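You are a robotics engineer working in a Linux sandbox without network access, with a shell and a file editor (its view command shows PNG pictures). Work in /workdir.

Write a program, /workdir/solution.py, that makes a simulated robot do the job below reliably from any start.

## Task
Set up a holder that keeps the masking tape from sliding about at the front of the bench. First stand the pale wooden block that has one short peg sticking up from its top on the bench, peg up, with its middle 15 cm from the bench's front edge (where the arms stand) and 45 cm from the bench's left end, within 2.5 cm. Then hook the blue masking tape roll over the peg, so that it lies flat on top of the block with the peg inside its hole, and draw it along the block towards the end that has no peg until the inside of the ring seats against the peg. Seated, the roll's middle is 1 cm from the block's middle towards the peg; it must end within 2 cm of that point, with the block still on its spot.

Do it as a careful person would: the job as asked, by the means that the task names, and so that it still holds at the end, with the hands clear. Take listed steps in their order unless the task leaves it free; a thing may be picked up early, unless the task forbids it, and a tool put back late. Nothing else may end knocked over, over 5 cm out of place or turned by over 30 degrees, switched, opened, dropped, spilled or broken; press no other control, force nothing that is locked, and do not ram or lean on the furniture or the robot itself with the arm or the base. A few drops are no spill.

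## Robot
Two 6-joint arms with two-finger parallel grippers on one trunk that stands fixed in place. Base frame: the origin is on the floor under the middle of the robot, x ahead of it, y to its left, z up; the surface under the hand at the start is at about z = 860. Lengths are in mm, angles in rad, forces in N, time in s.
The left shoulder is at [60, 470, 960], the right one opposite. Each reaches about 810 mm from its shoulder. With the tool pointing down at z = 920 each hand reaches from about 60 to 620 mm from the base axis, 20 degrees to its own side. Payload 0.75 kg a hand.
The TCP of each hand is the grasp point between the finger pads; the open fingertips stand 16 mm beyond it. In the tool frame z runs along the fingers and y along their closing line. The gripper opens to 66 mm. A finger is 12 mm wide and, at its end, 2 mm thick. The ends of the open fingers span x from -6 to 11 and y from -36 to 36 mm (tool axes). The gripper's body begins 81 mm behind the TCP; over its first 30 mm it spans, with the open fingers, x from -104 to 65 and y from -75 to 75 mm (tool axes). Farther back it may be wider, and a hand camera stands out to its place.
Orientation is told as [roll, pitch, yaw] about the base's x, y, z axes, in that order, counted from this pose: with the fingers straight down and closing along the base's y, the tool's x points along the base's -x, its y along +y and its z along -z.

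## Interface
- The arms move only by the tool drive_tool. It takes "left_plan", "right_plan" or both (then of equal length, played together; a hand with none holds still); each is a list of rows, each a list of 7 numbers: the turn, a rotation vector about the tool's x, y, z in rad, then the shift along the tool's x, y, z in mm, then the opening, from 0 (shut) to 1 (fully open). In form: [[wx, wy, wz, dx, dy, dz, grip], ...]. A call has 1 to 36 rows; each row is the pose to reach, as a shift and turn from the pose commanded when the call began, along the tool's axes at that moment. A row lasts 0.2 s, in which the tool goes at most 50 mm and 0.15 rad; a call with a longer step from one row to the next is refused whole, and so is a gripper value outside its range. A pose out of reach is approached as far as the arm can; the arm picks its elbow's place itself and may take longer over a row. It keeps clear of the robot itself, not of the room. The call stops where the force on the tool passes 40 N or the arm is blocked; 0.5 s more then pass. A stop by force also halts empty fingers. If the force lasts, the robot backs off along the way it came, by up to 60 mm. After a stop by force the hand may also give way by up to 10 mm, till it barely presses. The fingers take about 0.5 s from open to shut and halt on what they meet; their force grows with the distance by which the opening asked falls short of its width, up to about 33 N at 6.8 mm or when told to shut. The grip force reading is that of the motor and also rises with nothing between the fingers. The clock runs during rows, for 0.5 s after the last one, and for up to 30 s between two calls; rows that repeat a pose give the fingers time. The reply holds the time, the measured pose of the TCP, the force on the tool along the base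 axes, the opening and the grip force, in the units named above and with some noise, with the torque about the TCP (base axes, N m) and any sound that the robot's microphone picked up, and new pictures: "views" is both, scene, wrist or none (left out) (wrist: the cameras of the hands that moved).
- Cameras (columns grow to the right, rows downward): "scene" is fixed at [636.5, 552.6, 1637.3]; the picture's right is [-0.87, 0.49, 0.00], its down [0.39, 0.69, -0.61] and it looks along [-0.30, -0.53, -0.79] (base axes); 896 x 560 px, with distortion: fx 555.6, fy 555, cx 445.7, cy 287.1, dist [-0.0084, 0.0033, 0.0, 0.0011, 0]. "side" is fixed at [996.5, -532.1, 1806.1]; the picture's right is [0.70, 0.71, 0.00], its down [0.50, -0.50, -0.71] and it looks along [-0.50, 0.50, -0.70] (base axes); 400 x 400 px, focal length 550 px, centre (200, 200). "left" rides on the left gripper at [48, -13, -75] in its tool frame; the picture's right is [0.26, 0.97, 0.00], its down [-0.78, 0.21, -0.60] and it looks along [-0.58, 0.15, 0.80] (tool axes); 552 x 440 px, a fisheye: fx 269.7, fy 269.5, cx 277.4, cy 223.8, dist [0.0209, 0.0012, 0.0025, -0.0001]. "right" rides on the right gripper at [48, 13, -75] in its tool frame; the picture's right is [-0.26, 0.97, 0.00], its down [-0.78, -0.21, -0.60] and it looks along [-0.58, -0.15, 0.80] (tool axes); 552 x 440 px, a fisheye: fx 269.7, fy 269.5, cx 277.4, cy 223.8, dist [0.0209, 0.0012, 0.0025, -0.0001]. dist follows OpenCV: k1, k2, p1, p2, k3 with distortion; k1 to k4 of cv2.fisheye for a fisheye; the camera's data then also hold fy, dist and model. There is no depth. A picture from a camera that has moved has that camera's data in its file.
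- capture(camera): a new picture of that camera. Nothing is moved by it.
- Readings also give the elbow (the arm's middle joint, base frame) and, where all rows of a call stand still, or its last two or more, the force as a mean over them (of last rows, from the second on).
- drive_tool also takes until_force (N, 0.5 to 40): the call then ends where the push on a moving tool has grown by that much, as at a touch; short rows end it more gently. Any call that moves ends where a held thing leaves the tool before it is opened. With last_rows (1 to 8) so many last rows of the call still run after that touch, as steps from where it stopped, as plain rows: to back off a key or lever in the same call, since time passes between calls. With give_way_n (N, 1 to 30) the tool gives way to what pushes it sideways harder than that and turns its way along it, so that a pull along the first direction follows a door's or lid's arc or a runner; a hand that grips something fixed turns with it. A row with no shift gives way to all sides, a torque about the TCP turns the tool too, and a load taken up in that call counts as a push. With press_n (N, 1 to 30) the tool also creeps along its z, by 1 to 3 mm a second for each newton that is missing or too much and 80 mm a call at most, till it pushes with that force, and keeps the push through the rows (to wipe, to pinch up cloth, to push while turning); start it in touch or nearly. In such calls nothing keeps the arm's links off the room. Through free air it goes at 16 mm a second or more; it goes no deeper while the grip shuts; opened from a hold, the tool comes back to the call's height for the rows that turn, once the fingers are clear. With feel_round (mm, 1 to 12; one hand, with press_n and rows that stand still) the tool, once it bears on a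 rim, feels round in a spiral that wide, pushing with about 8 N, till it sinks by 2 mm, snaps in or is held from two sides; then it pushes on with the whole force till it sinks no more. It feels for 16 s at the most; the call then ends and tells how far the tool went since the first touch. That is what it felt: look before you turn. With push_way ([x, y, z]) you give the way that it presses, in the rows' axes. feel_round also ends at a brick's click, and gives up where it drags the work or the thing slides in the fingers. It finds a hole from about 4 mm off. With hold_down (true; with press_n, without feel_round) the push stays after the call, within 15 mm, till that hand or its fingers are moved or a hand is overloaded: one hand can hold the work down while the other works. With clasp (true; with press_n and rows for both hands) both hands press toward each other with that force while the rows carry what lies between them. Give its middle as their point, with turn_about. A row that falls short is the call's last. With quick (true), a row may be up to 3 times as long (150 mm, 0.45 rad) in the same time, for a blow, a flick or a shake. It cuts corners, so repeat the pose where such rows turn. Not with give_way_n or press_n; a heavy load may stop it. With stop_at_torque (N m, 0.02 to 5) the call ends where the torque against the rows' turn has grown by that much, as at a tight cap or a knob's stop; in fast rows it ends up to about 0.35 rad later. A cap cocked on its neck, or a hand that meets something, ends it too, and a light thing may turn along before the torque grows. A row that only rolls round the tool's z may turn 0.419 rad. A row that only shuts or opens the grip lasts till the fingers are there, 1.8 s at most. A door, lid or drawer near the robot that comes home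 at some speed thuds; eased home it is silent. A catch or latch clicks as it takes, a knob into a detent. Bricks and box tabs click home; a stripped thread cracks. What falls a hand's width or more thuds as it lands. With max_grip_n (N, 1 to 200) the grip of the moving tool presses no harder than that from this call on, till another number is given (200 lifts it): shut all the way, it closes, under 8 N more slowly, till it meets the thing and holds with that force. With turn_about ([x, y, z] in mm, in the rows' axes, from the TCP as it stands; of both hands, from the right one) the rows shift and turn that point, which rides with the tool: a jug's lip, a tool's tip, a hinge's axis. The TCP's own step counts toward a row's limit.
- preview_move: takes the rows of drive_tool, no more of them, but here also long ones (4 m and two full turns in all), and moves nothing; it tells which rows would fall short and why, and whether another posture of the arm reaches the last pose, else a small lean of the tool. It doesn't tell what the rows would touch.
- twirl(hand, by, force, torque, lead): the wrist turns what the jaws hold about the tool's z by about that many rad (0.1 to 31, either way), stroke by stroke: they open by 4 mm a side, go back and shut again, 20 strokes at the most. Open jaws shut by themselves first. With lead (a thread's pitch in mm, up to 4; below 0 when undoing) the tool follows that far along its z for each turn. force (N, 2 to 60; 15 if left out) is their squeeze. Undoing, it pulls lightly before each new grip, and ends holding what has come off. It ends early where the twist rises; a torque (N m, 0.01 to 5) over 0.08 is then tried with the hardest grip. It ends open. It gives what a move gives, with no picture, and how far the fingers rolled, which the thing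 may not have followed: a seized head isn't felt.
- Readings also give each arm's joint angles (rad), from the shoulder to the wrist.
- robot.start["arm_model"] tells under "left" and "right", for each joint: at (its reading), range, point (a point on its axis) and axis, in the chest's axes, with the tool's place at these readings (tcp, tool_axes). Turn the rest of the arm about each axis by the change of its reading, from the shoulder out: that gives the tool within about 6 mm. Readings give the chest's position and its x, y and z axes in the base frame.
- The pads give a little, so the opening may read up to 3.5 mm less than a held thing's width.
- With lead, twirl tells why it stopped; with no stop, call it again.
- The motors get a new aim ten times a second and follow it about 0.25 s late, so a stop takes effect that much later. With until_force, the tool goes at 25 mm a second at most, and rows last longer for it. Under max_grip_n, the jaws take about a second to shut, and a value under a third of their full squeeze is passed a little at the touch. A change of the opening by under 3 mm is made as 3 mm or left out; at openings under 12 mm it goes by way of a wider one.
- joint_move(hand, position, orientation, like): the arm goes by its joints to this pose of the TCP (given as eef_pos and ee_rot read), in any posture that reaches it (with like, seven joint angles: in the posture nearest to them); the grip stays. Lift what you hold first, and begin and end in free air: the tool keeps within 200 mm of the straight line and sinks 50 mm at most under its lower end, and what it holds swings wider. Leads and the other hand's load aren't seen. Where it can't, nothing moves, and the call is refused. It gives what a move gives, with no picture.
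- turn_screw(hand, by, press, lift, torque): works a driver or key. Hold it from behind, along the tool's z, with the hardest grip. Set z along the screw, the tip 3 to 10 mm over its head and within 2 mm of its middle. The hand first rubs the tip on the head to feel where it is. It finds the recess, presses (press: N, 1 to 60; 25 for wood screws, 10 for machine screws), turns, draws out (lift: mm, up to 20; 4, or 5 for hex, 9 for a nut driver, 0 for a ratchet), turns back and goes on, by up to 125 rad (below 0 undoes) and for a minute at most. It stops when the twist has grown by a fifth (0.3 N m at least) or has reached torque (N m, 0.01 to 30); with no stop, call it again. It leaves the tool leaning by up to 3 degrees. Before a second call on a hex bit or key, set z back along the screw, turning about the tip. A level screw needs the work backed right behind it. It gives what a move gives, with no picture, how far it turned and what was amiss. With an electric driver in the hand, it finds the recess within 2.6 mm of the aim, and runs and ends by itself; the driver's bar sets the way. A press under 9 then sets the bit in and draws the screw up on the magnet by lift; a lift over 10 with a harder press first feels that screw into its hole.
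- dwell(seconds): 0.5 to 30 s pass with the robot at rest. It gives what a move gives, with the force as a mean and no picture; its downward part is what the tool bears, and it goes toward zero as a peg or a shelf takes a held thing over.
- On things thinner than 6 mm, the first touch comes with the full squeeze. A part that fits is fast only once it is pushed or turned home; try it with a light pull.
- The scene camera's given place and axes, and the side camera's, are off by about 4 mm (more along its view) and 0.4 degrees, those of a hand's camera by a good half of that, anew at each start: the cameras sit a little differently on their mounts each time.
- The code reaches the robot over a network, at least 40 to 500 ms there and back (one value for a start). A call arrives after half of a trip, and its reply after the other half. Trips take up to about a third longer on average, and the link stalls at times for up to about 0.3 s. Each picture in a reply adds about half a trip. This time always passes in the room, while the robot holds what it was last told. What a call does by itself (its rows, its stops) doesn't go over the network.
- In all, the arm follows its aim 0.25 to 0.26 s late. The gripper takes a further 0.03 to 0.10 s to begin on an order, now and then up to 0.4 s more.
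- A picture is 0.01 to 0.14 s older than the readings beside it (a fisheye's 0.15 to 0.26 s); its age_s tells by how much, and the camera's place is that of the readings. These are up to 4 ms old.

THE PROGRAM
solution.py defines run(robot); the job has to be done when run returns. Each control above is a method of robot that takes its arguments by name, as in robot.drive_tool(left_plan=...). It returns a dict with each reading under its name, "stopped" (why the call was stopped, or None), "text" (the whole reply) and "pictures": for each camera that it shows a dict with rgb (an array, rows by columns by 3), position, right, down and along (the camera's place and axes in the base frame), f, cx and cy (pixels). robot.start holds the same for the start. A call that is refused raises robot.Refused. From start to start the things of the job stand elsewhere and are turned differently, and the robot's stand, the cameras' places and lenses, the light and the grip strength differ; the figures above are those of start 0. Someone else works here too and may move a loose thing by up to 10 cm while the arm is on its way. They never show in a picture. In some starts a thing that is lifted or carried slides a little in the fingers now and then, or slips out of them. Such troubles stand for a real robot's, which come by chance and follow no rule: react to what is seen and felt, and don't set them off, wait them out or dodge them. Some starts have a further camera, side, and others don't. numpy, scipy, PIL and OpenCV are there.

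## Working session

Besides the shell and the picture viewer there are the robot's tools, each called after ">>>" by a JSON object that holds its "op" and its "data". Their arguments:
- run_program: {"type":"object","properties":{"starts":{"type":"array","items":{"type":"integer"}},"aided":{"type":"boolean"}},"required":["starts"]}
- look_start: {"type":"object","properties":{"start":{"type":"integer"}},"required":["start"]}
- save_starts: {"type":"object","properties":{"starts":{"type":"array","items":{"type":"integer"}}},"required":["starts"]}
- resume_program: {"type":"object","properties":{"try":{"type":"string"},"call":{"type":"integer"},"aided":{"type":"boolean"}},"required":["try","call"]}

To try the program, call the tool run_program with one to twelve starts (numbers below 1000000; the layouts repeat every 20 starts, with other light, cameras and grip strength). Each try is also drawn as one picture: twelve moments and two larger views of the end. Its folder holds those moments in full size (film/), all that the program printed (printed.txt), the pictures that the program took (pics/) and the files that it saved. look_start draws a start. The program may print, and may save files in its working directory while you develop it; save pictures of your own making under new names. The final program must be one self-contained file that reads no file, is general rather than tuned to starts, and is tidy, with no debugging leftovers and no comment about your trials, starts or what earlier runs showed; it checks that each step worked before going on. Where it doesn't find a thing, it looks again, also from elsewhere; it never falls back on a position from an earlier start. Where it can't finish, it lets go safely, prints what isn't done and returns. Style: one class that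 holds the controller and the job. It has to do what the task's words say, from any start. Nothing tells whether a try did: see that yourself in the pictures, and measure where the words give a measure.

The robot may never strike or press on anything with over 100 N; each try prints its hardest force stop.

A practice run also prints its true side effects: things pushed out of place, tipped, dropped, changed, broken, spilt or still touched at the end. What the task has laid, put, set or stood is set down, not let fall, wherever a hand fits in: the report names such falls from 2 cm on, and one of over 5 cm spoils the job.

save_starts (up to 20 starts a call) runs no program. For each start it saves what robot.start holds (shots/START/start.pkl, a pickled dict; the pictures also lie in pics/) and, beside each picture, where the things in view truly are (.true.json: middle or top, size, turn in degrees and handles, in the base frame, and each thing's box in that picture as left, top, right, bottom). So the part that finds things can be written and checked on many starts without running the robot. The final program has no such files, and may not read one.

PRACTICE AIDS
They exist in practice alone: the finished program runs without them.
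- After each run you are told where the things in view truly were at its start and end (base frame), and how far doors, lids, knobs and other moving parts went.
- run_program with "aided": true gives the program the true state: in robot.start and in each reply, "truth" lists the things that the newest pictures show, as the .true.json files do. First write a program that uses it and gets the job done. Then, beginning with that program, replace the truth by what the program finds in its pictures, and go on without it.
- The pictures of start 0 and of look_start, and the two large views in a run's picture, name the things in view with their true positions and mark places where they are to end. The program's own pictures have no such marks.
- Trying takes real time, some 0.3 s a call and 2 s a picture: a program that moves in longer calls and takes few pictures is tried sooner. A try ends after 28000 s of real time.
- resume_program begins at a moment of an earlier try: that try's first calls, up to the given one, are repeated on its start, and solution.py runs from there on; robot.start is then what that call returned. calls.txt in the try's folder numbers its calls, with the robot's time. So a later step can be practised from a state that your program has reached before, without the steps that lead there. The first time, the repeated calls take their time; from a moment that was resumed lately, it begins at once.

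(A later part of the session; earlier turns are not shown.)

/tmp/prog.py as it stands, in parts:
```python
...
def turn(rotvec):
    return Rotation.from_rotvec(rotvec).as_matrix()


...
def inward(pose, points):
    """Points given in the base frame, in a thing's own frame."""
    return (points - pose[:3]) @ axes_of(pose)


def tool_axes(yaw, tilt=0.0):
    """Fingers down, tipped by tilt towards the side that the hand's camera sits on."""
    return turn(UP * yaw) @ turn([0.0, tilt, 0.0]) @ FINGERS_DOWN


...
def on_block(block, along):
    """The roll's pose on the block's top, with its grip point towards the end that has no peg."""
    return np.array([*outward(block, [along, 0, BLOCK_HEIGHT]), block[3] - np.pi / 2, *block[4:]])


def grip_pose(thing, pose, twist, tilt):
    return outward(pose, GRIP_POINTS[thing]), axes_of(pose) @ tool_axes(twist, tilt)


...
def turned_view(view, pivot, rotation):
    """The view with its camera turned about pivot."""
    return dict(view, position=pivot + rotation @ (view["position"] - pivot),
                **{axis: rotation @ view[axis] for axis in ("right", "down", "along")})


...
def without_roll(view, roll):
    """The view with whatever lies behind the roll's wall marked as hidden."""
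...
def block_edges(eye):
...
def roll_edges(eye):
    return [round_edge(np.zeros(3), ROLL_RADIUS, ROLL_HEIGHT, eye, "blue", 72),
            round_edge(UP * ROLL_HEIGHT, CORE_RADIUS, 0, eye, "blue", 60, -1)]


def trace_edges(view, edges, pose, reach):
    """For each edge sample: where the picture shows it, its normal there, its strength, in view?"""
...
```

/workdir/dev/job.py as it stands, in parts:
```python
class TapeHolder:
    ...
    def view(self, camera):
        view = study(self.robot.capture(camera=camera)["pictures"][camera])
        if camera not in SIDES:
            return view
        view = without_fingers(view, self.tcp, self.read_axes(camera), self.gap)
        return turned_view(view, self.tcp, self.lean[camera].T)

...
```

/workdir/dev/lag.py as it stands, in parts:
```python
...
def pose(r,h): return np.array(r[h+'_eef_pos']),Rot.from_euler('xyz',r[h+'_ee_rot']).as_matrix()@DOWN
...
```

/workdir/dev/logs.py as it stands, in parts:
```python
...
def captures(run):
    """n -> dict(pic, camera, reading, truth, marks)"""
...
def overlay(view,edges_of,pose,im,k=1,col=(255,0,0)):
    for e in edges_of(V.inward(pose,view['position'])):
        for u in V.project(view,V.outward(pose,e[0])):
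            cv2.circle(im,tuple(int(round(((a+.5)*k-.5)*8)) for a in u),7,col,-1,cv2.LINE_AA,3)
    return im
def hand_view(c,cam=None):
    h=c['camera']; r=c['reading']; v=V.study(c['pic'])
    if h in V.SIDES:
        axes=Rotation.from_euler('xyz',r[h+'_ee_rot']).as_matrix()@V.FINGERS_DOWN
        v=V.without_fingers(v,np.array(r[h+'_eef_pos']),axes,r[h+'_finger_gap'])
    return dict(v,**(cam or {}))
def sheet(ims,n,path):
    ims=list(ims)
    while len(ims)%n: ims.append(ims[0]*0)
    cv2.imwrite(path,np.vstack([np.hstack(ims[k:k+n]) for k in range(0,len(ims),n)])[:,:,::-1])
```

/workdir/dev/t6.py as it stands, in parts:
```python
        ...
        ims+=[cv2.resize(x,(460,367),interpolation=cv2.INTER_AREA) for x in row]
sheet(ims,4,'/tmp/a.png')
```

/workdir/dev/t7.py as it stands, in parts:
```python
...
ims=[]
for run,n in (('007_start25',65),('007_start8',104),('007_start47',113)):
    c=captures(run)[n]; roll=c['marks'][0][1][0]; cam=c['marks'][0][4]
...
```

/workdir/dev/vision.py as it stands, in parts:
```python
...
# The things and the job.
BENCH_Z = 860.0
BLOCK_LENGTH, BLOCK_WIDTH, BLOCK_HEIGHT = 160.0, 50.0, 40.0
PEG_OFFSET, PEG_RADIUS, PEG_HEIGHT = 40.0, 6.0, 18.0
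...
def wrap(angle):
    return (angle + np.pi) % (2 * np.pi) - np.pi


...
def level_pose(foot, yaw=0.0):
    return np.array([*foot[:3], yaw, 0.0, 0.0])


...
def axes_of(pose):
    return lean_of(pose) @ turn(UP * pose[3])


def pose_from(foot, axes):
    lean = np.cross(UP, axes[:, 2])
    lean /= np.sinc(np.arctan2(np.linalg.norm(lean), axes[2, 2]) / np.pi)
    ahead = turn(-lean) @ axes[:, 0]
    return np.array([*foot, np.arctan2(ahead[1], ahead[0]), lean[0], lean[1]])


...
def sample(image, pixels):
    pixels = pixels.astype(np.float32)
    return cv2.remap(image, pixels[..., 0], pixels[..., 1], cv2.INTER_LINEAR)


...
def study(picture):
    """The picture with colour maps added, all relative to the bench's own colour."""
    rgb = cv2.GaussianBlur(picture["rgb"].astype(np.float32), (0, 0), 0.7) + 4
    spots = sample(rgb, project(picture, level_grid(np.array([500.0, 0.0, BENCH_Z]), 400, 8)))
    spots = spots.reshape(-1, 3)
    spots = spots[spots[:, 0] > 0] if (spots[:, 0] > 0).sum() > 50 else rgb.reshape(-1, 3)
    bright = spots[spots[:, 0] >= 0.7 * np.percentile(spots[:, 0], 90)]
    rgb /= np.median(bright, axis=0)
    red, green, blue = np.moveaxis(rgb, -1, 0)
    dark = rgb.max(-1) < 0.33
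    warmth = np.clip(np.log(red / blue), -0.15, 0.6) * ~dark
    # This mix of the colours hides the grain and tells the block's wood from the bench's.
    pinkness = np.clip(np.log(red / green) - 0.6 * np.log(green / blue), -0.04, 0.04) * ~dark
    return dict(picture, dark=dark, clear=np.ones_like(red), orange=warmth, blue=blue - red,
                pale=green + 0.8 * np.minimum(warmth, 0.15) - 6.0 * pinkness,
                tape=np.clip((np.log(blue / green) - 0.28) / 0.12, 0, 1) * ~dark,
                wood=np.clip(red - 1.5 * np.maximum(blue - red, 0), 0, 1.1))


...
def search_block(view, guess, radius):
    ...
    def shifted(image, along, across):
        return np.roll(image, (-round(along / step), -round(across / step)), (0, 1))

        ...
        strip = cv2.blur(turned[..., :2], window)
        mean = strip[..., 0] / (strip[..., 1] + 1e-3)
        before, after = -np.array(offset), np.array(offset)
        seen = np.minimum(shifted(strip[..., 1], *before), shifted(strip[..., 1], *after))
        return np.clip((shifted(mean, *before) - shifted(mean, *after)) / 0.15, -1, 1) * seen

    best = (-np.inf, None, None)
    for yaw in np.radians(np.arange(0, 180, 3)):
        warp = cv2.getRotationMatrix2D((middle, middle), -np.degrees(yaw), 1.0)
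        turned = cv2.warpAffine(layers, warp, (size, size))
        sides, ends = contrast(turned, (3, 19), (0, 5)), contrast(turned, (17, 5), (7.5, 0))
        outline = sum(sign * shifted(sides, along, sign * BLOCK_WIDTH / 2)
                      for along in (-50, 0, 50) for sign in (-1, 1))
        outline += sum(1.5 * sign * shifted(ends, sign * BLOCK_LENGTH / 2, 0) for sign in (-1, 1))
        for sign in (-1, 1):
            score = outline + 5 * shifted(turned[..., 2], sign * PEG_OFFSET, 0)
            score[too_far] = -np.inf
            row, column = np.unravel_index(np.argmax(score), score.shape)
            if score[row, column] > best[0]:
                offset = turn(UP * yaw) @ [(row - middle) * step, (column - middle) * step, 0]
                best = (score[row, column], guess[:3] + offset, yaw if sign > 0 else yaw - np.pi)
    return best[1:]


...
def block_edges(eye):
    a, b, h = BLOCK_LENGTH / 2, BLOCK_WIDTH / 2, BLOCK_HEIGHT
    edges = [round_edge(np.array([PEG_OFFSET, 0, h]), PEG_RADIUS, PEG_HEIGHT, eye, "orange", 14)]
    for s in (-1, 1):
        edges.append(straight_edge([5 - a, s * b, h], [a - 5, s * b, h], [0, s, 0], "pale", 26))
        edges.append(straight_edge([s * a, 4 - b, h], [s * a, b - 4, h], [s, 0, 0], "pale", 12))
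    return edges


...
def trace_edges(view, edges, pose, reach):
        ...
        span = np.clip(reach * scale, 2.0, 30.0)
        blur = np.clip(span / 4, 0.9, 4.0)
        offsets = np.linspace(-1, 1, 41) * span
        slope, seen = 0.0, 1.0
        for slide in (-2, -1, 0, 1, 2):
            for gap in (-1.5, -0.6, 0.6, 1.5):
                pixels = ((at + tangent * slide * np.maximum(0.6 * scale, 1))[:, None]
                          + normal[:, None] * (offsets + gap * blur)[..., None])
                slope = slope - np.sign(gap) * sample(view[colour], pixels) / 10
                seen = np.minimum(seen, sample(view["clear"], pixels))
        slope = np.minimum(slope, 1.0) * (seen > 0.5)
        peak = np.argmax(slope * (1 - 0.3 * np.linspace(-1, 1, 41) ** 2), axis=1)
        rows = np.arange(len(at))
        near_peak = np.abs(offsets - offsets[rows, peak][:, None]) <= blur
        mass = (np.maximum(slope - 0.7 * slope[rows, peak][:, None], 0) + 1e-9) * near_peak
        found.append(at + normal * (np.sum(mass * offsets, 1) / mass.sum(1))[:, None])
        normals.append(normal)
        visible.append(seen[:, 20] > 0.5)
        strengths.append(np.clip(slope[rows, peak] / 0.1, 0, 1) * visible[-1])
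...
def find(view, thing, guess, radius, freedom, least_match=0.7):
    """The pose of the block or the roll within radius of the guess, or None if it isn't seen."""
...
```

```bash
cd /workdir/dev; cp vision.py old/vision_007.py; cp job.py old/job_007.py; python3 - <<'EOF'
s=open('vision.py').read()
s=s.replace('''                pale=green + 0.8 * np.minimum(warmth, 0.15) - 6.0 * pinkness,
''','''                pale=green + 0.8 * np.minimum(warmth, 0.15) - 6.0 * pinkness, hue=-HUE * pinkness,
''')
s=s.replace('''BENCH_Z = 860.0''','''HUE = 8.0
BENCH_Z = 860.0''')
s=s.replace('''        for sign in (-1, 1):
            score = outline + 5 * shifted(turned[..., 2], sign * PEG_OFFSET, 0)
            score[too_far] = -np.inf
''','''        for sign in signs:
            score = outline + 5 * shifted(turned[..., 2], sign * PEG_OFFSET, 0)
            score[too_far] = -np.inf
''')
s=s.replace('''        warp = cv2.getRotationMatrix2D((middle''','''        swings = {1: abs(wrap(yaw - guess[3])), -1: abs(wrap(yaw + np.pi - guess[3]))}
        signs = [sign for sign in swings if swings[sign] * BLOCK_LENGTH / 2 < radius]
        if not signs:
            continue
        warp = cv2.getRotationMatrix2D((middle''')
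s=s.replace('''[0, s, 0], "pale", 26)''','''[0, s, 0], "pale hue", 26)''').replace('''[s, 0, 0], "pale", 12)''','''[s, 0, 0], "pale hue", 12)''')
s=s.replace('''slope = slope - np.sign(gap) * sample(view[colour], pixels) / 10''','''slope = slope - np.sign(gap) * np.array([sample(view[c], pixels) for c in colour.split()]) / 10''')
s=s.replace('''slope = np.minimum(slope, 1.0) * (seen > 0.5)''','''slope = np.minimum(slope.max(0), 1.0) * (seen > 0.5)''')
open('vision.py','w').write(s)
EOF
cat > t9.py <<'EOF'
from logs import *
# refit in-hand and hover block views
ims=[]
for run in ('007_start25','007_start8','007_start47'):
    C=captures(run); last=None
    for n,c in C.items():
        if c['camera'] not in V.SIDES or not c['marks'] or c['marks'][0][0]!='block' or n>300: continue
        name,(pose,vis,match),guess,slack,cam=c['marks'][0]
        h=c['camera']; r=c['reading']; held=r[h+'_finger_gap']<55
        # camera-relative guess from the last hover fit
        out=[]
        tcp=np.array(r[h+'_eef_pos'])
        if held:
            ax=np.array([cam['right'],cam['down'],cam['along']]).T
            if last[0]=='hover': last=('held',ax.T@(last[1][:3]-cam['position']),ax.T@V.axes_of(V.level_pose(last[1][:3],last[1][3])))
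            g=V.pose_from(cam['position']+ax@last[1],ax@last[2])
        else: g=V.level_pose(pose[:3],pose[3])+[3,-3,3,0.03,0,0]; last=('hover',V.level_pose(pose[:3],pose[3]))
        for hue in (0,5,8,12):
            V.HUE=hue; v=hand_view(c,cam)
            res=[]; f=V.fit_shape
            def spy(*a): o=f(*a); res.append(o); return o
            V.fit_shape=spy; V.find(v,'block',g,20,V.TILTED if held else V.NEARLY_LEVEL); V.fit_shape=f
            p,vi,m=res[0]; ref=g if held else pose
            out.append(f'{m:.2f} {np.round(p[:3]-ref[:3]).astype(int)} {np.round(np.degrees(V.wrap(p[3:]-ref[3:]))).astype(int)}'.ljust(34))
            if hue==8 and held: ims.append(cv2.resize(overlay(v,V.block_edges,p,c['pic']['rgb'].copy()),(368,293),interpolation=cv2.INTER_AREA))
        print(run[4:],n,h[0],'held ' if held else 'hover',*out)
sheet(ims[:20],5,'/tmp/a.png')
EOF
OMP_NUM_THREADS=1 python3 t9.py
```

```text
start25 12 r hover 1.00 [0 0 0] [0 0 0]               1.00 [0 0 0] [0 0 0]               1.00 [0 0 0] [0 0 0]               1.00 [0 0 0] [0 0 0]              
start25 14 r hover 0.98 [0 0 0] [0 0 0]               0.99 [0 0 0] [0 0 0]               0.98 [0 0 0] [0 0 0]               0.99 [0 0 0] [0 0 0]              
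start25 16 r hover 0.96 [0 0 0] [0 0 0]               0.96 [0 0 0] [0 0 0]               0.97 [0 0 0] [0 0 0]               0.99 [0 0 0] [0 0 0]              
start25 23 r held  0.57 [-6 -1 -4] [-2  6  3]         0.81 [-3 -1 -1] [0 0 0]            0.84 [-2 -1 -1] [0 0 0]            0.85 [-2  0 -1] [0 0 0]           
start25 26 r held  0.21 [-16  -1   5] [10 -4  9]      0.28 [-19   0   2] [ 9 -2 11]      0.30 [-14   0  -1] [9 1 5]         0.33 [-13   0  -2] [9 2 3]        
start25 30 r held  0.49 [ 2 -2  3] [ 0 -1 -7]         0.70 [-3  0 -1] [0 0 0]            0.74 [-3  0 -1] [0 0 0]            0.78 [-3  0 -1] [0 0 0]           
start25 40 r held  0.49 [-8 -2 -5] [-3  6  5]         0.78 [-3 -1 -1] [ 0 -1  1]         0.84 [-3 -1 -1] [ 0 -1  1]         0.85 [-3 -1 -1] [ 0 -1  1]        
start8 9 r hover 1.00 [0 0 0] [0 0 0]               1.00 [0 0 0] [0 0 0]               1.00 [0 0 0] [0 0 0]               1.00 [0 0 0] [0 0 0]              
start8 14 r hover 0.98 [0 0 0] [0 0 0]               0.98 [0 0 0] [0 0 0]               0.98 [0 0 0] [0 0 0]               0.97 [0 0 0] [0 0 0]              
start8 21 r held  0.45 [-5 -2 -5] [-2  5  5]         0.80 [-1  2  0] [0 0 0]            0.87 [-1  2  0] [0 0 0]            0.89 [-1  2  0] [0 0 0]           
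start8 24 r held  0.33 [-14  -8  -7] [ 5 -1  9]      0.24 [-7 -4 -6] [ 5 -1 -1]         0.38 [-3 -4 -6] [ 6  1 -6]         0.36 [-4 -3 -4] [ 6  2 -5]        
start8 27 r held  0.46 [1 4 2] [ 2 -2 -1]            0.82 [-1  2  0] [0 1 0]            0.85 [-1  2  0] [0 1 0]            0.89 [-1  2  0] [0 1 0]           
start8 39 r held  0.53 [-5 -1 -4] [-3  5  5]         0.87 [0 1 1] [ 0 -1  0]            0.91 [0 1 1] [ 0 -1  0]            0.92 [-1  1  1] [ 0 -1  0]        
start8 49 r hover 1.00 [0 0 0] [0 0 0]               1.00 [0 0 0] [0 0 0]               1.00 [0 0 0] [0 0 0]               1.00 [0 0 0] [0 0 0]              
start8 53 r hover 0.82 [0 0 0] [0 0 0]               0.88 [0 0 0] [0 0 0]               0.91 [0 0 0] [0 0 0]               0.94 [0 0 0] [0 0 0]              
start8 60 r held  0.58 [-5 -3 -4] [-1  3  2]         0.87 [-3 -3 -2] [0 0 0]            0.93 [-3 -3 -2] [0 0 0]            0.93 [-3 -3 -2] [0 0 0]           
start8 64 r held  0.36 [-4 -3  1] [ 1 -4  1]         0.82 [-4 -3 -2] [0 1 0]            0.86 [-4 -3 -2] [0 1 0]            0.84 [-3 -3 -2] [0 1 0]           
start8 68 r held  0.45 [-4 -3  0] [ 0 -2  2]         0.85 [-3 -3 -2] [0 1 0]            0.89 [-3 -3 -2] [0 1 0]            0.87 [-3 -3 -2] [0 1 0]           
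start8 79 r held  0.51 [-3 -4  0] [ 1 -3  0]         0.81 [-3 -3 -1] [ 0 -1  0]         0.85 [-3 -3 -1] [ 0 -1  0]         0.86 [-3 -3 -1] [ 0 -1  0]        
start47 8 l hover 1.00 [0 0 0] [0 0 0]               1.00 [0 0 0] [0 0 0]               1.00 [0 0 0] [0 0 0]               1.00 [0 0 0] [0 0 0]              
start47 11 l hover 0.19 [1 0 2] [ 0 -1  0]            0.16 [0 0 0] [0 0 0]               0.16 [1 0 1] [ 0 -1  0]            0.21 [1 0 1] [ 1 -1  0]           
start47 19 r hover 1.00 [0 0 0] [0 0 0]               1.00 [0 0 0] [0 0 0]               1.00 [0 0 0] [0 0 0]               1.00 [0 0 0] [0 0 0]              
start47 22 r hover 0.92 [0 0 0] [0 0 0]               0.94 [0 0 0] [0 0 0]               0.95 [0 0 0] [0 0 0]               0.94 [0 0 0] [0 0 0]              
start47 28 r held  0.60 [-2  1 -2] [-2  4  4]         0.66 [0 1 0] [-1  2  2]            0.80 [1 1 1] [-1  1  1]            0.64 [-2  1 -2] [-2  4  5]        
start47 31 r held  0.47 [-4  0 -4] [-3  7  6]         0.50 [-4  1 -3] [-3  6  6]         0.39 [-5  0 -2] [-3  3  8]         0.36 [-7  0 -3] [-3  5 10]        
start47 34 r held  0.46 [-5  0 -4] [-3  8  8]         0.46 [-2  1  0] [-2  2  4]         0.36 [-3  0  0] [-4  3  3]         0.40 [-3  0  0] [-4  3  3]        
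start47 46 r held  0.59 [-1  0 -1] [-1  1  3]         0.73 [1 1 1] [-1 -1  1]            0.77 [1 1 1] [-1 -1  1]            0.78 [1 1 1] [-1 -1  1]           
start47 55 l hover 1.00 [0 0 0] [0 0 0]               1.00 [0 0 0] [0 0 0]               1.00 [0 0 0] [0 0 0]               1.00 [0 0 0] [0 0 0]              
start47 58 l hover 1.00 [0 0 0] [0 0 0]               1.00 [0 0 0] [0 0 0]               1.00 [0 0 0] [0 0 0]               1.00 [0 0 0] [0 0 0]              
start47 67 l held  0.87 [-1  1 -4] [0 1 1]            0.88 [-1  1 -4] [0 1 1]            0.90 [-1  1 -4] [0 1 1]            0.91 [-1  1 -4] [0 1 1]           
start47 71 l held  0.79 [-1  1 -4] [0 1 1]            0.82 [-1  1 -4] [0 1 1]            0.85 [-1  1 -4] [0 1 1]            0.88 [-2  1 -4] [0 1 1]           
start47 73 l held  0.77 [-1  1 -4] [0 1 1]            0.81 [-1  1 -4] [0 1 1]            0.84 [-1  1 -4] [0 1 1]            0.85 [-1  1 -4] [0 1 1]           
start47 88 l held  0.83 [-1  2 -4] [0 1 1]            0.86 [-1  2 -4] [0 1 1]            0.88 [-1  2 -4] [0 1 1]            0.92 [-1  2 -4] [0 1 1]           
```

View /tmp/a.png

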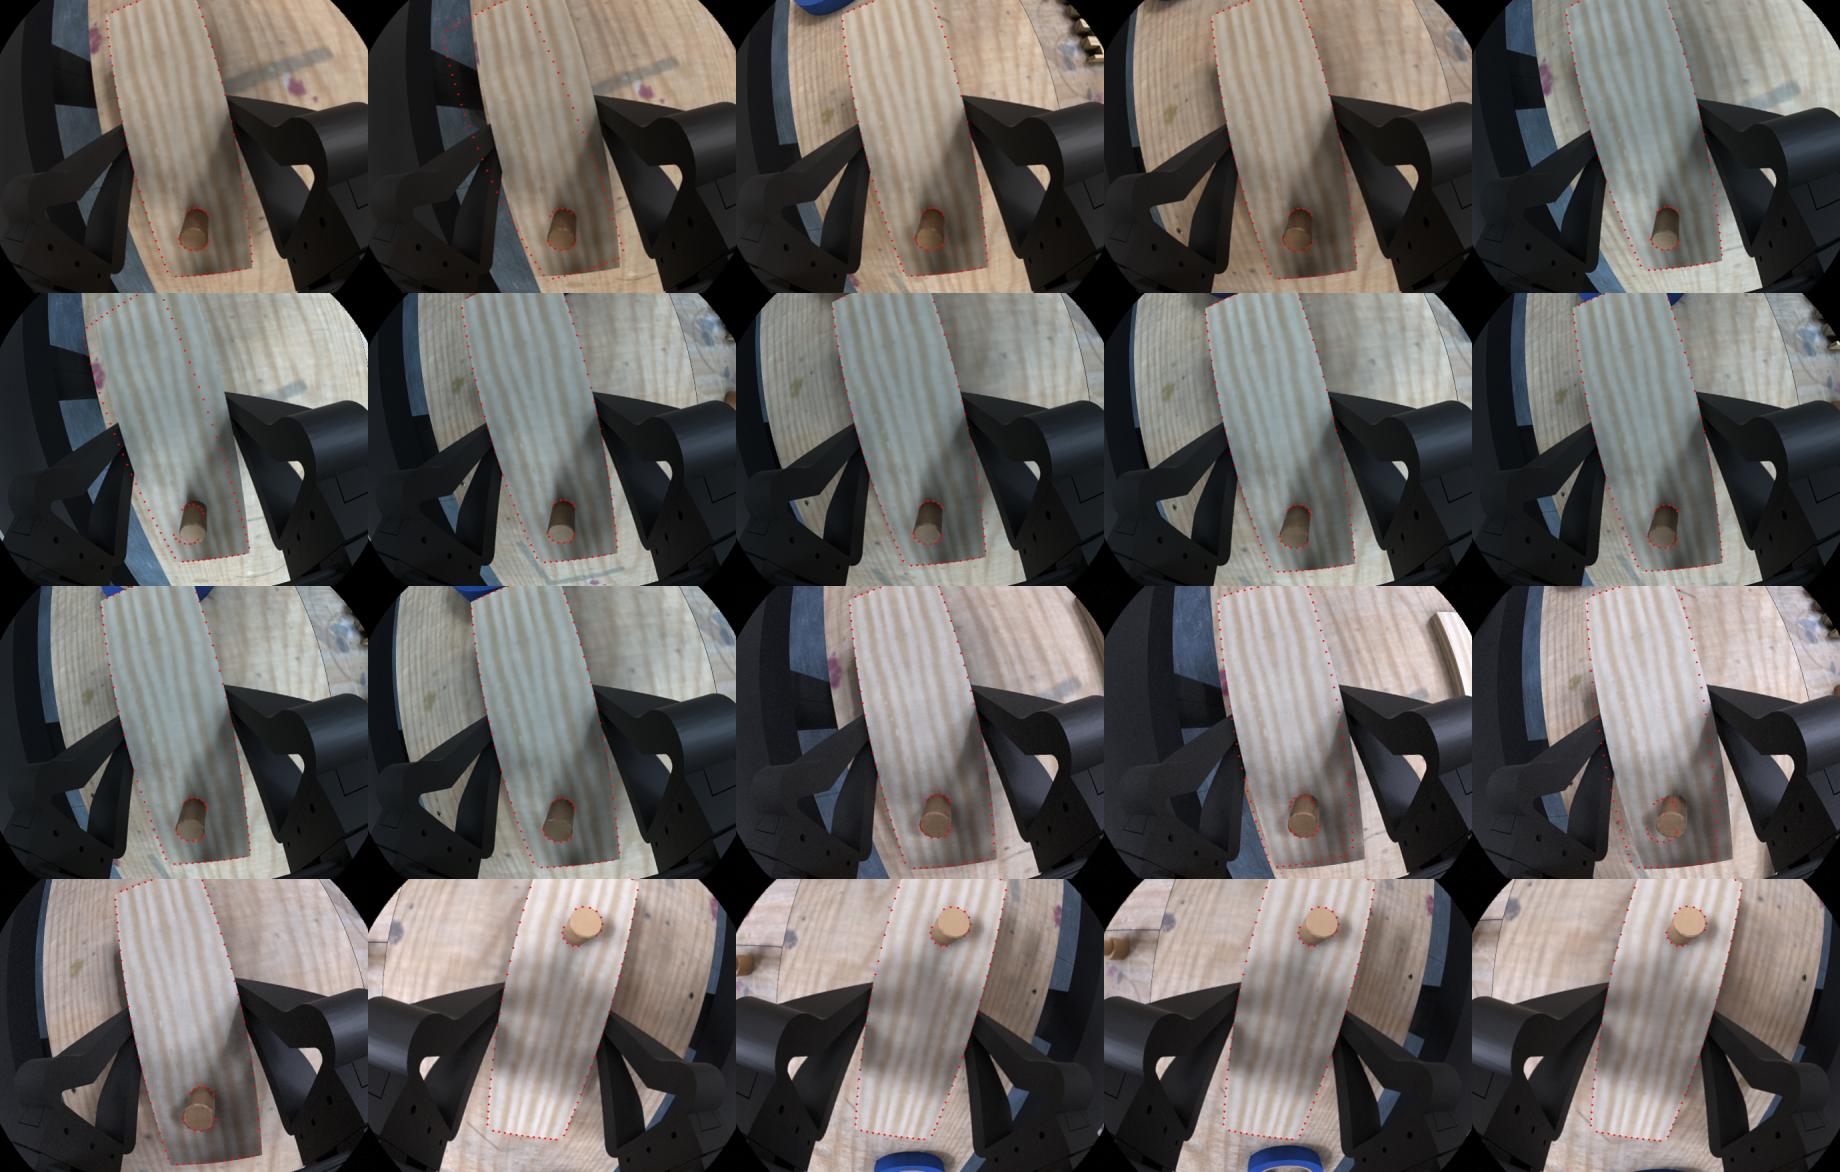

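```bash
cd /workdir/dev; cat > t7.py <<'EOF'
from logs import *
ims=[]
# stand-off look with the held roll
for run,n in (('007_start25',65),('007_start47',113)):
    c=captures(run)[n]; roll=c['marks'][0][1][0]; cam=c['marks'][0][4]
    v=V.without_roll(hand_view(c,cam),roll)
    for off,dyaw in (((-75,-55),-0.35),((-70,-60),-0.35),((-80,-65),-0.35)):
        rel=V.turn(V.UP*-dyaw)@np.array([-off[0],30-off[1],-85.])
        p=V.level_pose(roll[:3]+rel,-np.pi/2-dyaw)
        vis=V.trace_edges(v,V.block_edges(V.inward(p,v['position'])),p,2)[3]
        print(run,off,vis.mean(),vis[:14].mean())
        im=c['pic']['rgb'].copy(); overlay(v,V.block_edges,p,im); ims.append(im)
# holder seen by the empty hand
c=captures('007_start47')[55]; r=c['reading']; v0=hand_view(c); tcp=np.array(r['left_eef_pos'])
axes=Rotation.from_euler('xyz',r['left_ee_rot']).as_matrix()@V.FINGERS_DOWN
for tilt in (0.26,0.55):
  want=V.tool_axes(np.pi,tilt); v1=V.turned_view(v0,tcp,want@axes.T)
  for h in (60,95):
    for dx in (0,-20,-35,-50):
      row=[]
      for dy in (0,-20,-40):
        for along in (8,30):
          g=V.grip_pose('roll',V.on_block(V.level_pose([0,0,0],-np.pi/2),along),0,tilt)[0]+[dx,dy,h]
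          p=V.level_pose(tcp-g,-np.pi/2); ro=V.on_block(p,along); v=V.without_roll(v1,ro)
          vis=V.trace_edges(v,V.block_edges(V.inward(p,v['position'])),p,2)[3]
          rv=V.trace_edges(v1,V.roll_edges(V.inward(ro,v['position'])),ro,2)[3]
          row.append(f'{vis.mean():.2f}/{vis[:14].mean():.1f}/{rv.mean():.1f}')
          if (h,dx,dy,along) in((60,-35,-20,8),(95,-35,-20,8),(60,-35,-20,30)):
            im=c['pic']['rgb'].copy(); overlay(v,V.block_edges,p,im); overlay(v,V.roll_edges,ro,im,col=(0,0,255)); ims.append(im)
      print(tilt,h,dx,*row)
sheet(ims,3,'/tmp/b.png')
EOF
python3 t7.py
```

```text
007_start25 (-75, -55) 0.8777777777777778 1.0
007_start25 (-70, -60) 0.8666666666666667 1.0
007_start25 (-80, -65) 0.9222222222222223 1.0
007_start47 (-75, -55) 0.9333333333333333 1.0
007_start47 (-70, -60) 0.9222222222222223 1.0
007_start47 (-80, -65) 1.0 1.0
0.26 60 0 0.44/0.3/0.8 0.51/0.6/0.8 0.42/0.5/0.9 0.56/1.0/0.9 0.47/0.5/0.9 0.53/1.0/0.9
0.26 60 -20 0.49/0.5/0.8 0.62/1.0/0.8 0.50/0.5/0.9 0.61/1.0/0.9 0.54/0.5/1.0 0.62/1.0/1.0
0.26 60 -35 0.50/0.5/0.8 0.67/1.0/0.8 0.51/0.5/1.0 0.64/1.0/1.0 0.54/0.4/1.0 0.64/1.0/1.0
0.26 60 -50 0.50/0.4/0.9 0.66/1.0/0.9 0.50/0.5/0.9 0.66/1.0/0.9 0.58/0.5/0.9 0.63/1.0/0.9
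0.26 95 0 0.49/0.4/0.9 0.60/1.0/0.9 0.48/0.5/0.9 0.57/1.0/0.9 0.51/0.5/1.0 0.54/1.0/1.0
0.26 95 -20 0.52/0.5/0.9 0.67/1.0/0.9 0.56/0.5/1.0 0.64/1.0/1.0 0.64/0.5/1.0 0.64/1.0/1.0
0.26 95 -35 0.49/0.5/1.0 0.67/1.0/1.0 0.57/0.5/1.0 0.64/1.0/1.0 0.63/0.4/1.0 0.64/1.0/1.0
0.26 95 -50 0.50/0.4/1.0 0.66/1.0/1.0 0.56/0.5/1.0 0.66/1.0/1.0 0.64/0.5/1.0 0.64/1.0/1.0
0.55 60 0 0.44/0.0/0.7 0.46/0.5/0.7 0.37/0.5/0.8 0.49/1.0/0.8 0.34/0.5/0.9 0.47/1.0/0.9
0.55 60 -20 0.42/0.1/0.8 0.51/0.7/0.8 0.42/0.4/0.9 0.56/1.0/0.9 0.42/0.5/0.9 0.52/1.0/0.9
0.55 60 -35 0.48/0.5/0.8 0.59/1.0/0.8 0.46/0.5/0.9 0.59/1.0/0.9 0.49/0.5/0.9 0.56/1.0/0.9
0.55 60 -50 0.50/0.5/0.8 0.63/1.0/0.8 0.52/0.5/1.0 0.64/1.0/1.0 0.58/0.5/1.0 0.63/1.0/1.0
0.55 95 0 0.50/0.4/0.8 0.52/1.0/0.8 0.37/0.5/0.9 0.46/1.0/0.9 0.34/0.5/1.0 0.42/1.0/1.0
0.55 95 -20 0.46/0.3/0.9 0.57/1.0/0.9 0.42/0.4/0.9 0.54/1.0/0.9 0.43/0.5/1.0 0.50/1.0/1.0
0.55 95 -35 0.49/0.5/0.9 0.59/1.0/0.9 0.44/0.5/1.0 0.57/1.0/1.0 0.51/0.5/1.0 0.54/1.0/1.0
0.55 95 -50 0.51/0.5/0.9 0.63/1.0/0.9 0.54/0.5/1.0 0.62/1.0/1.0 0.60/0.5/1.0 0.60/1.0/1.0
```

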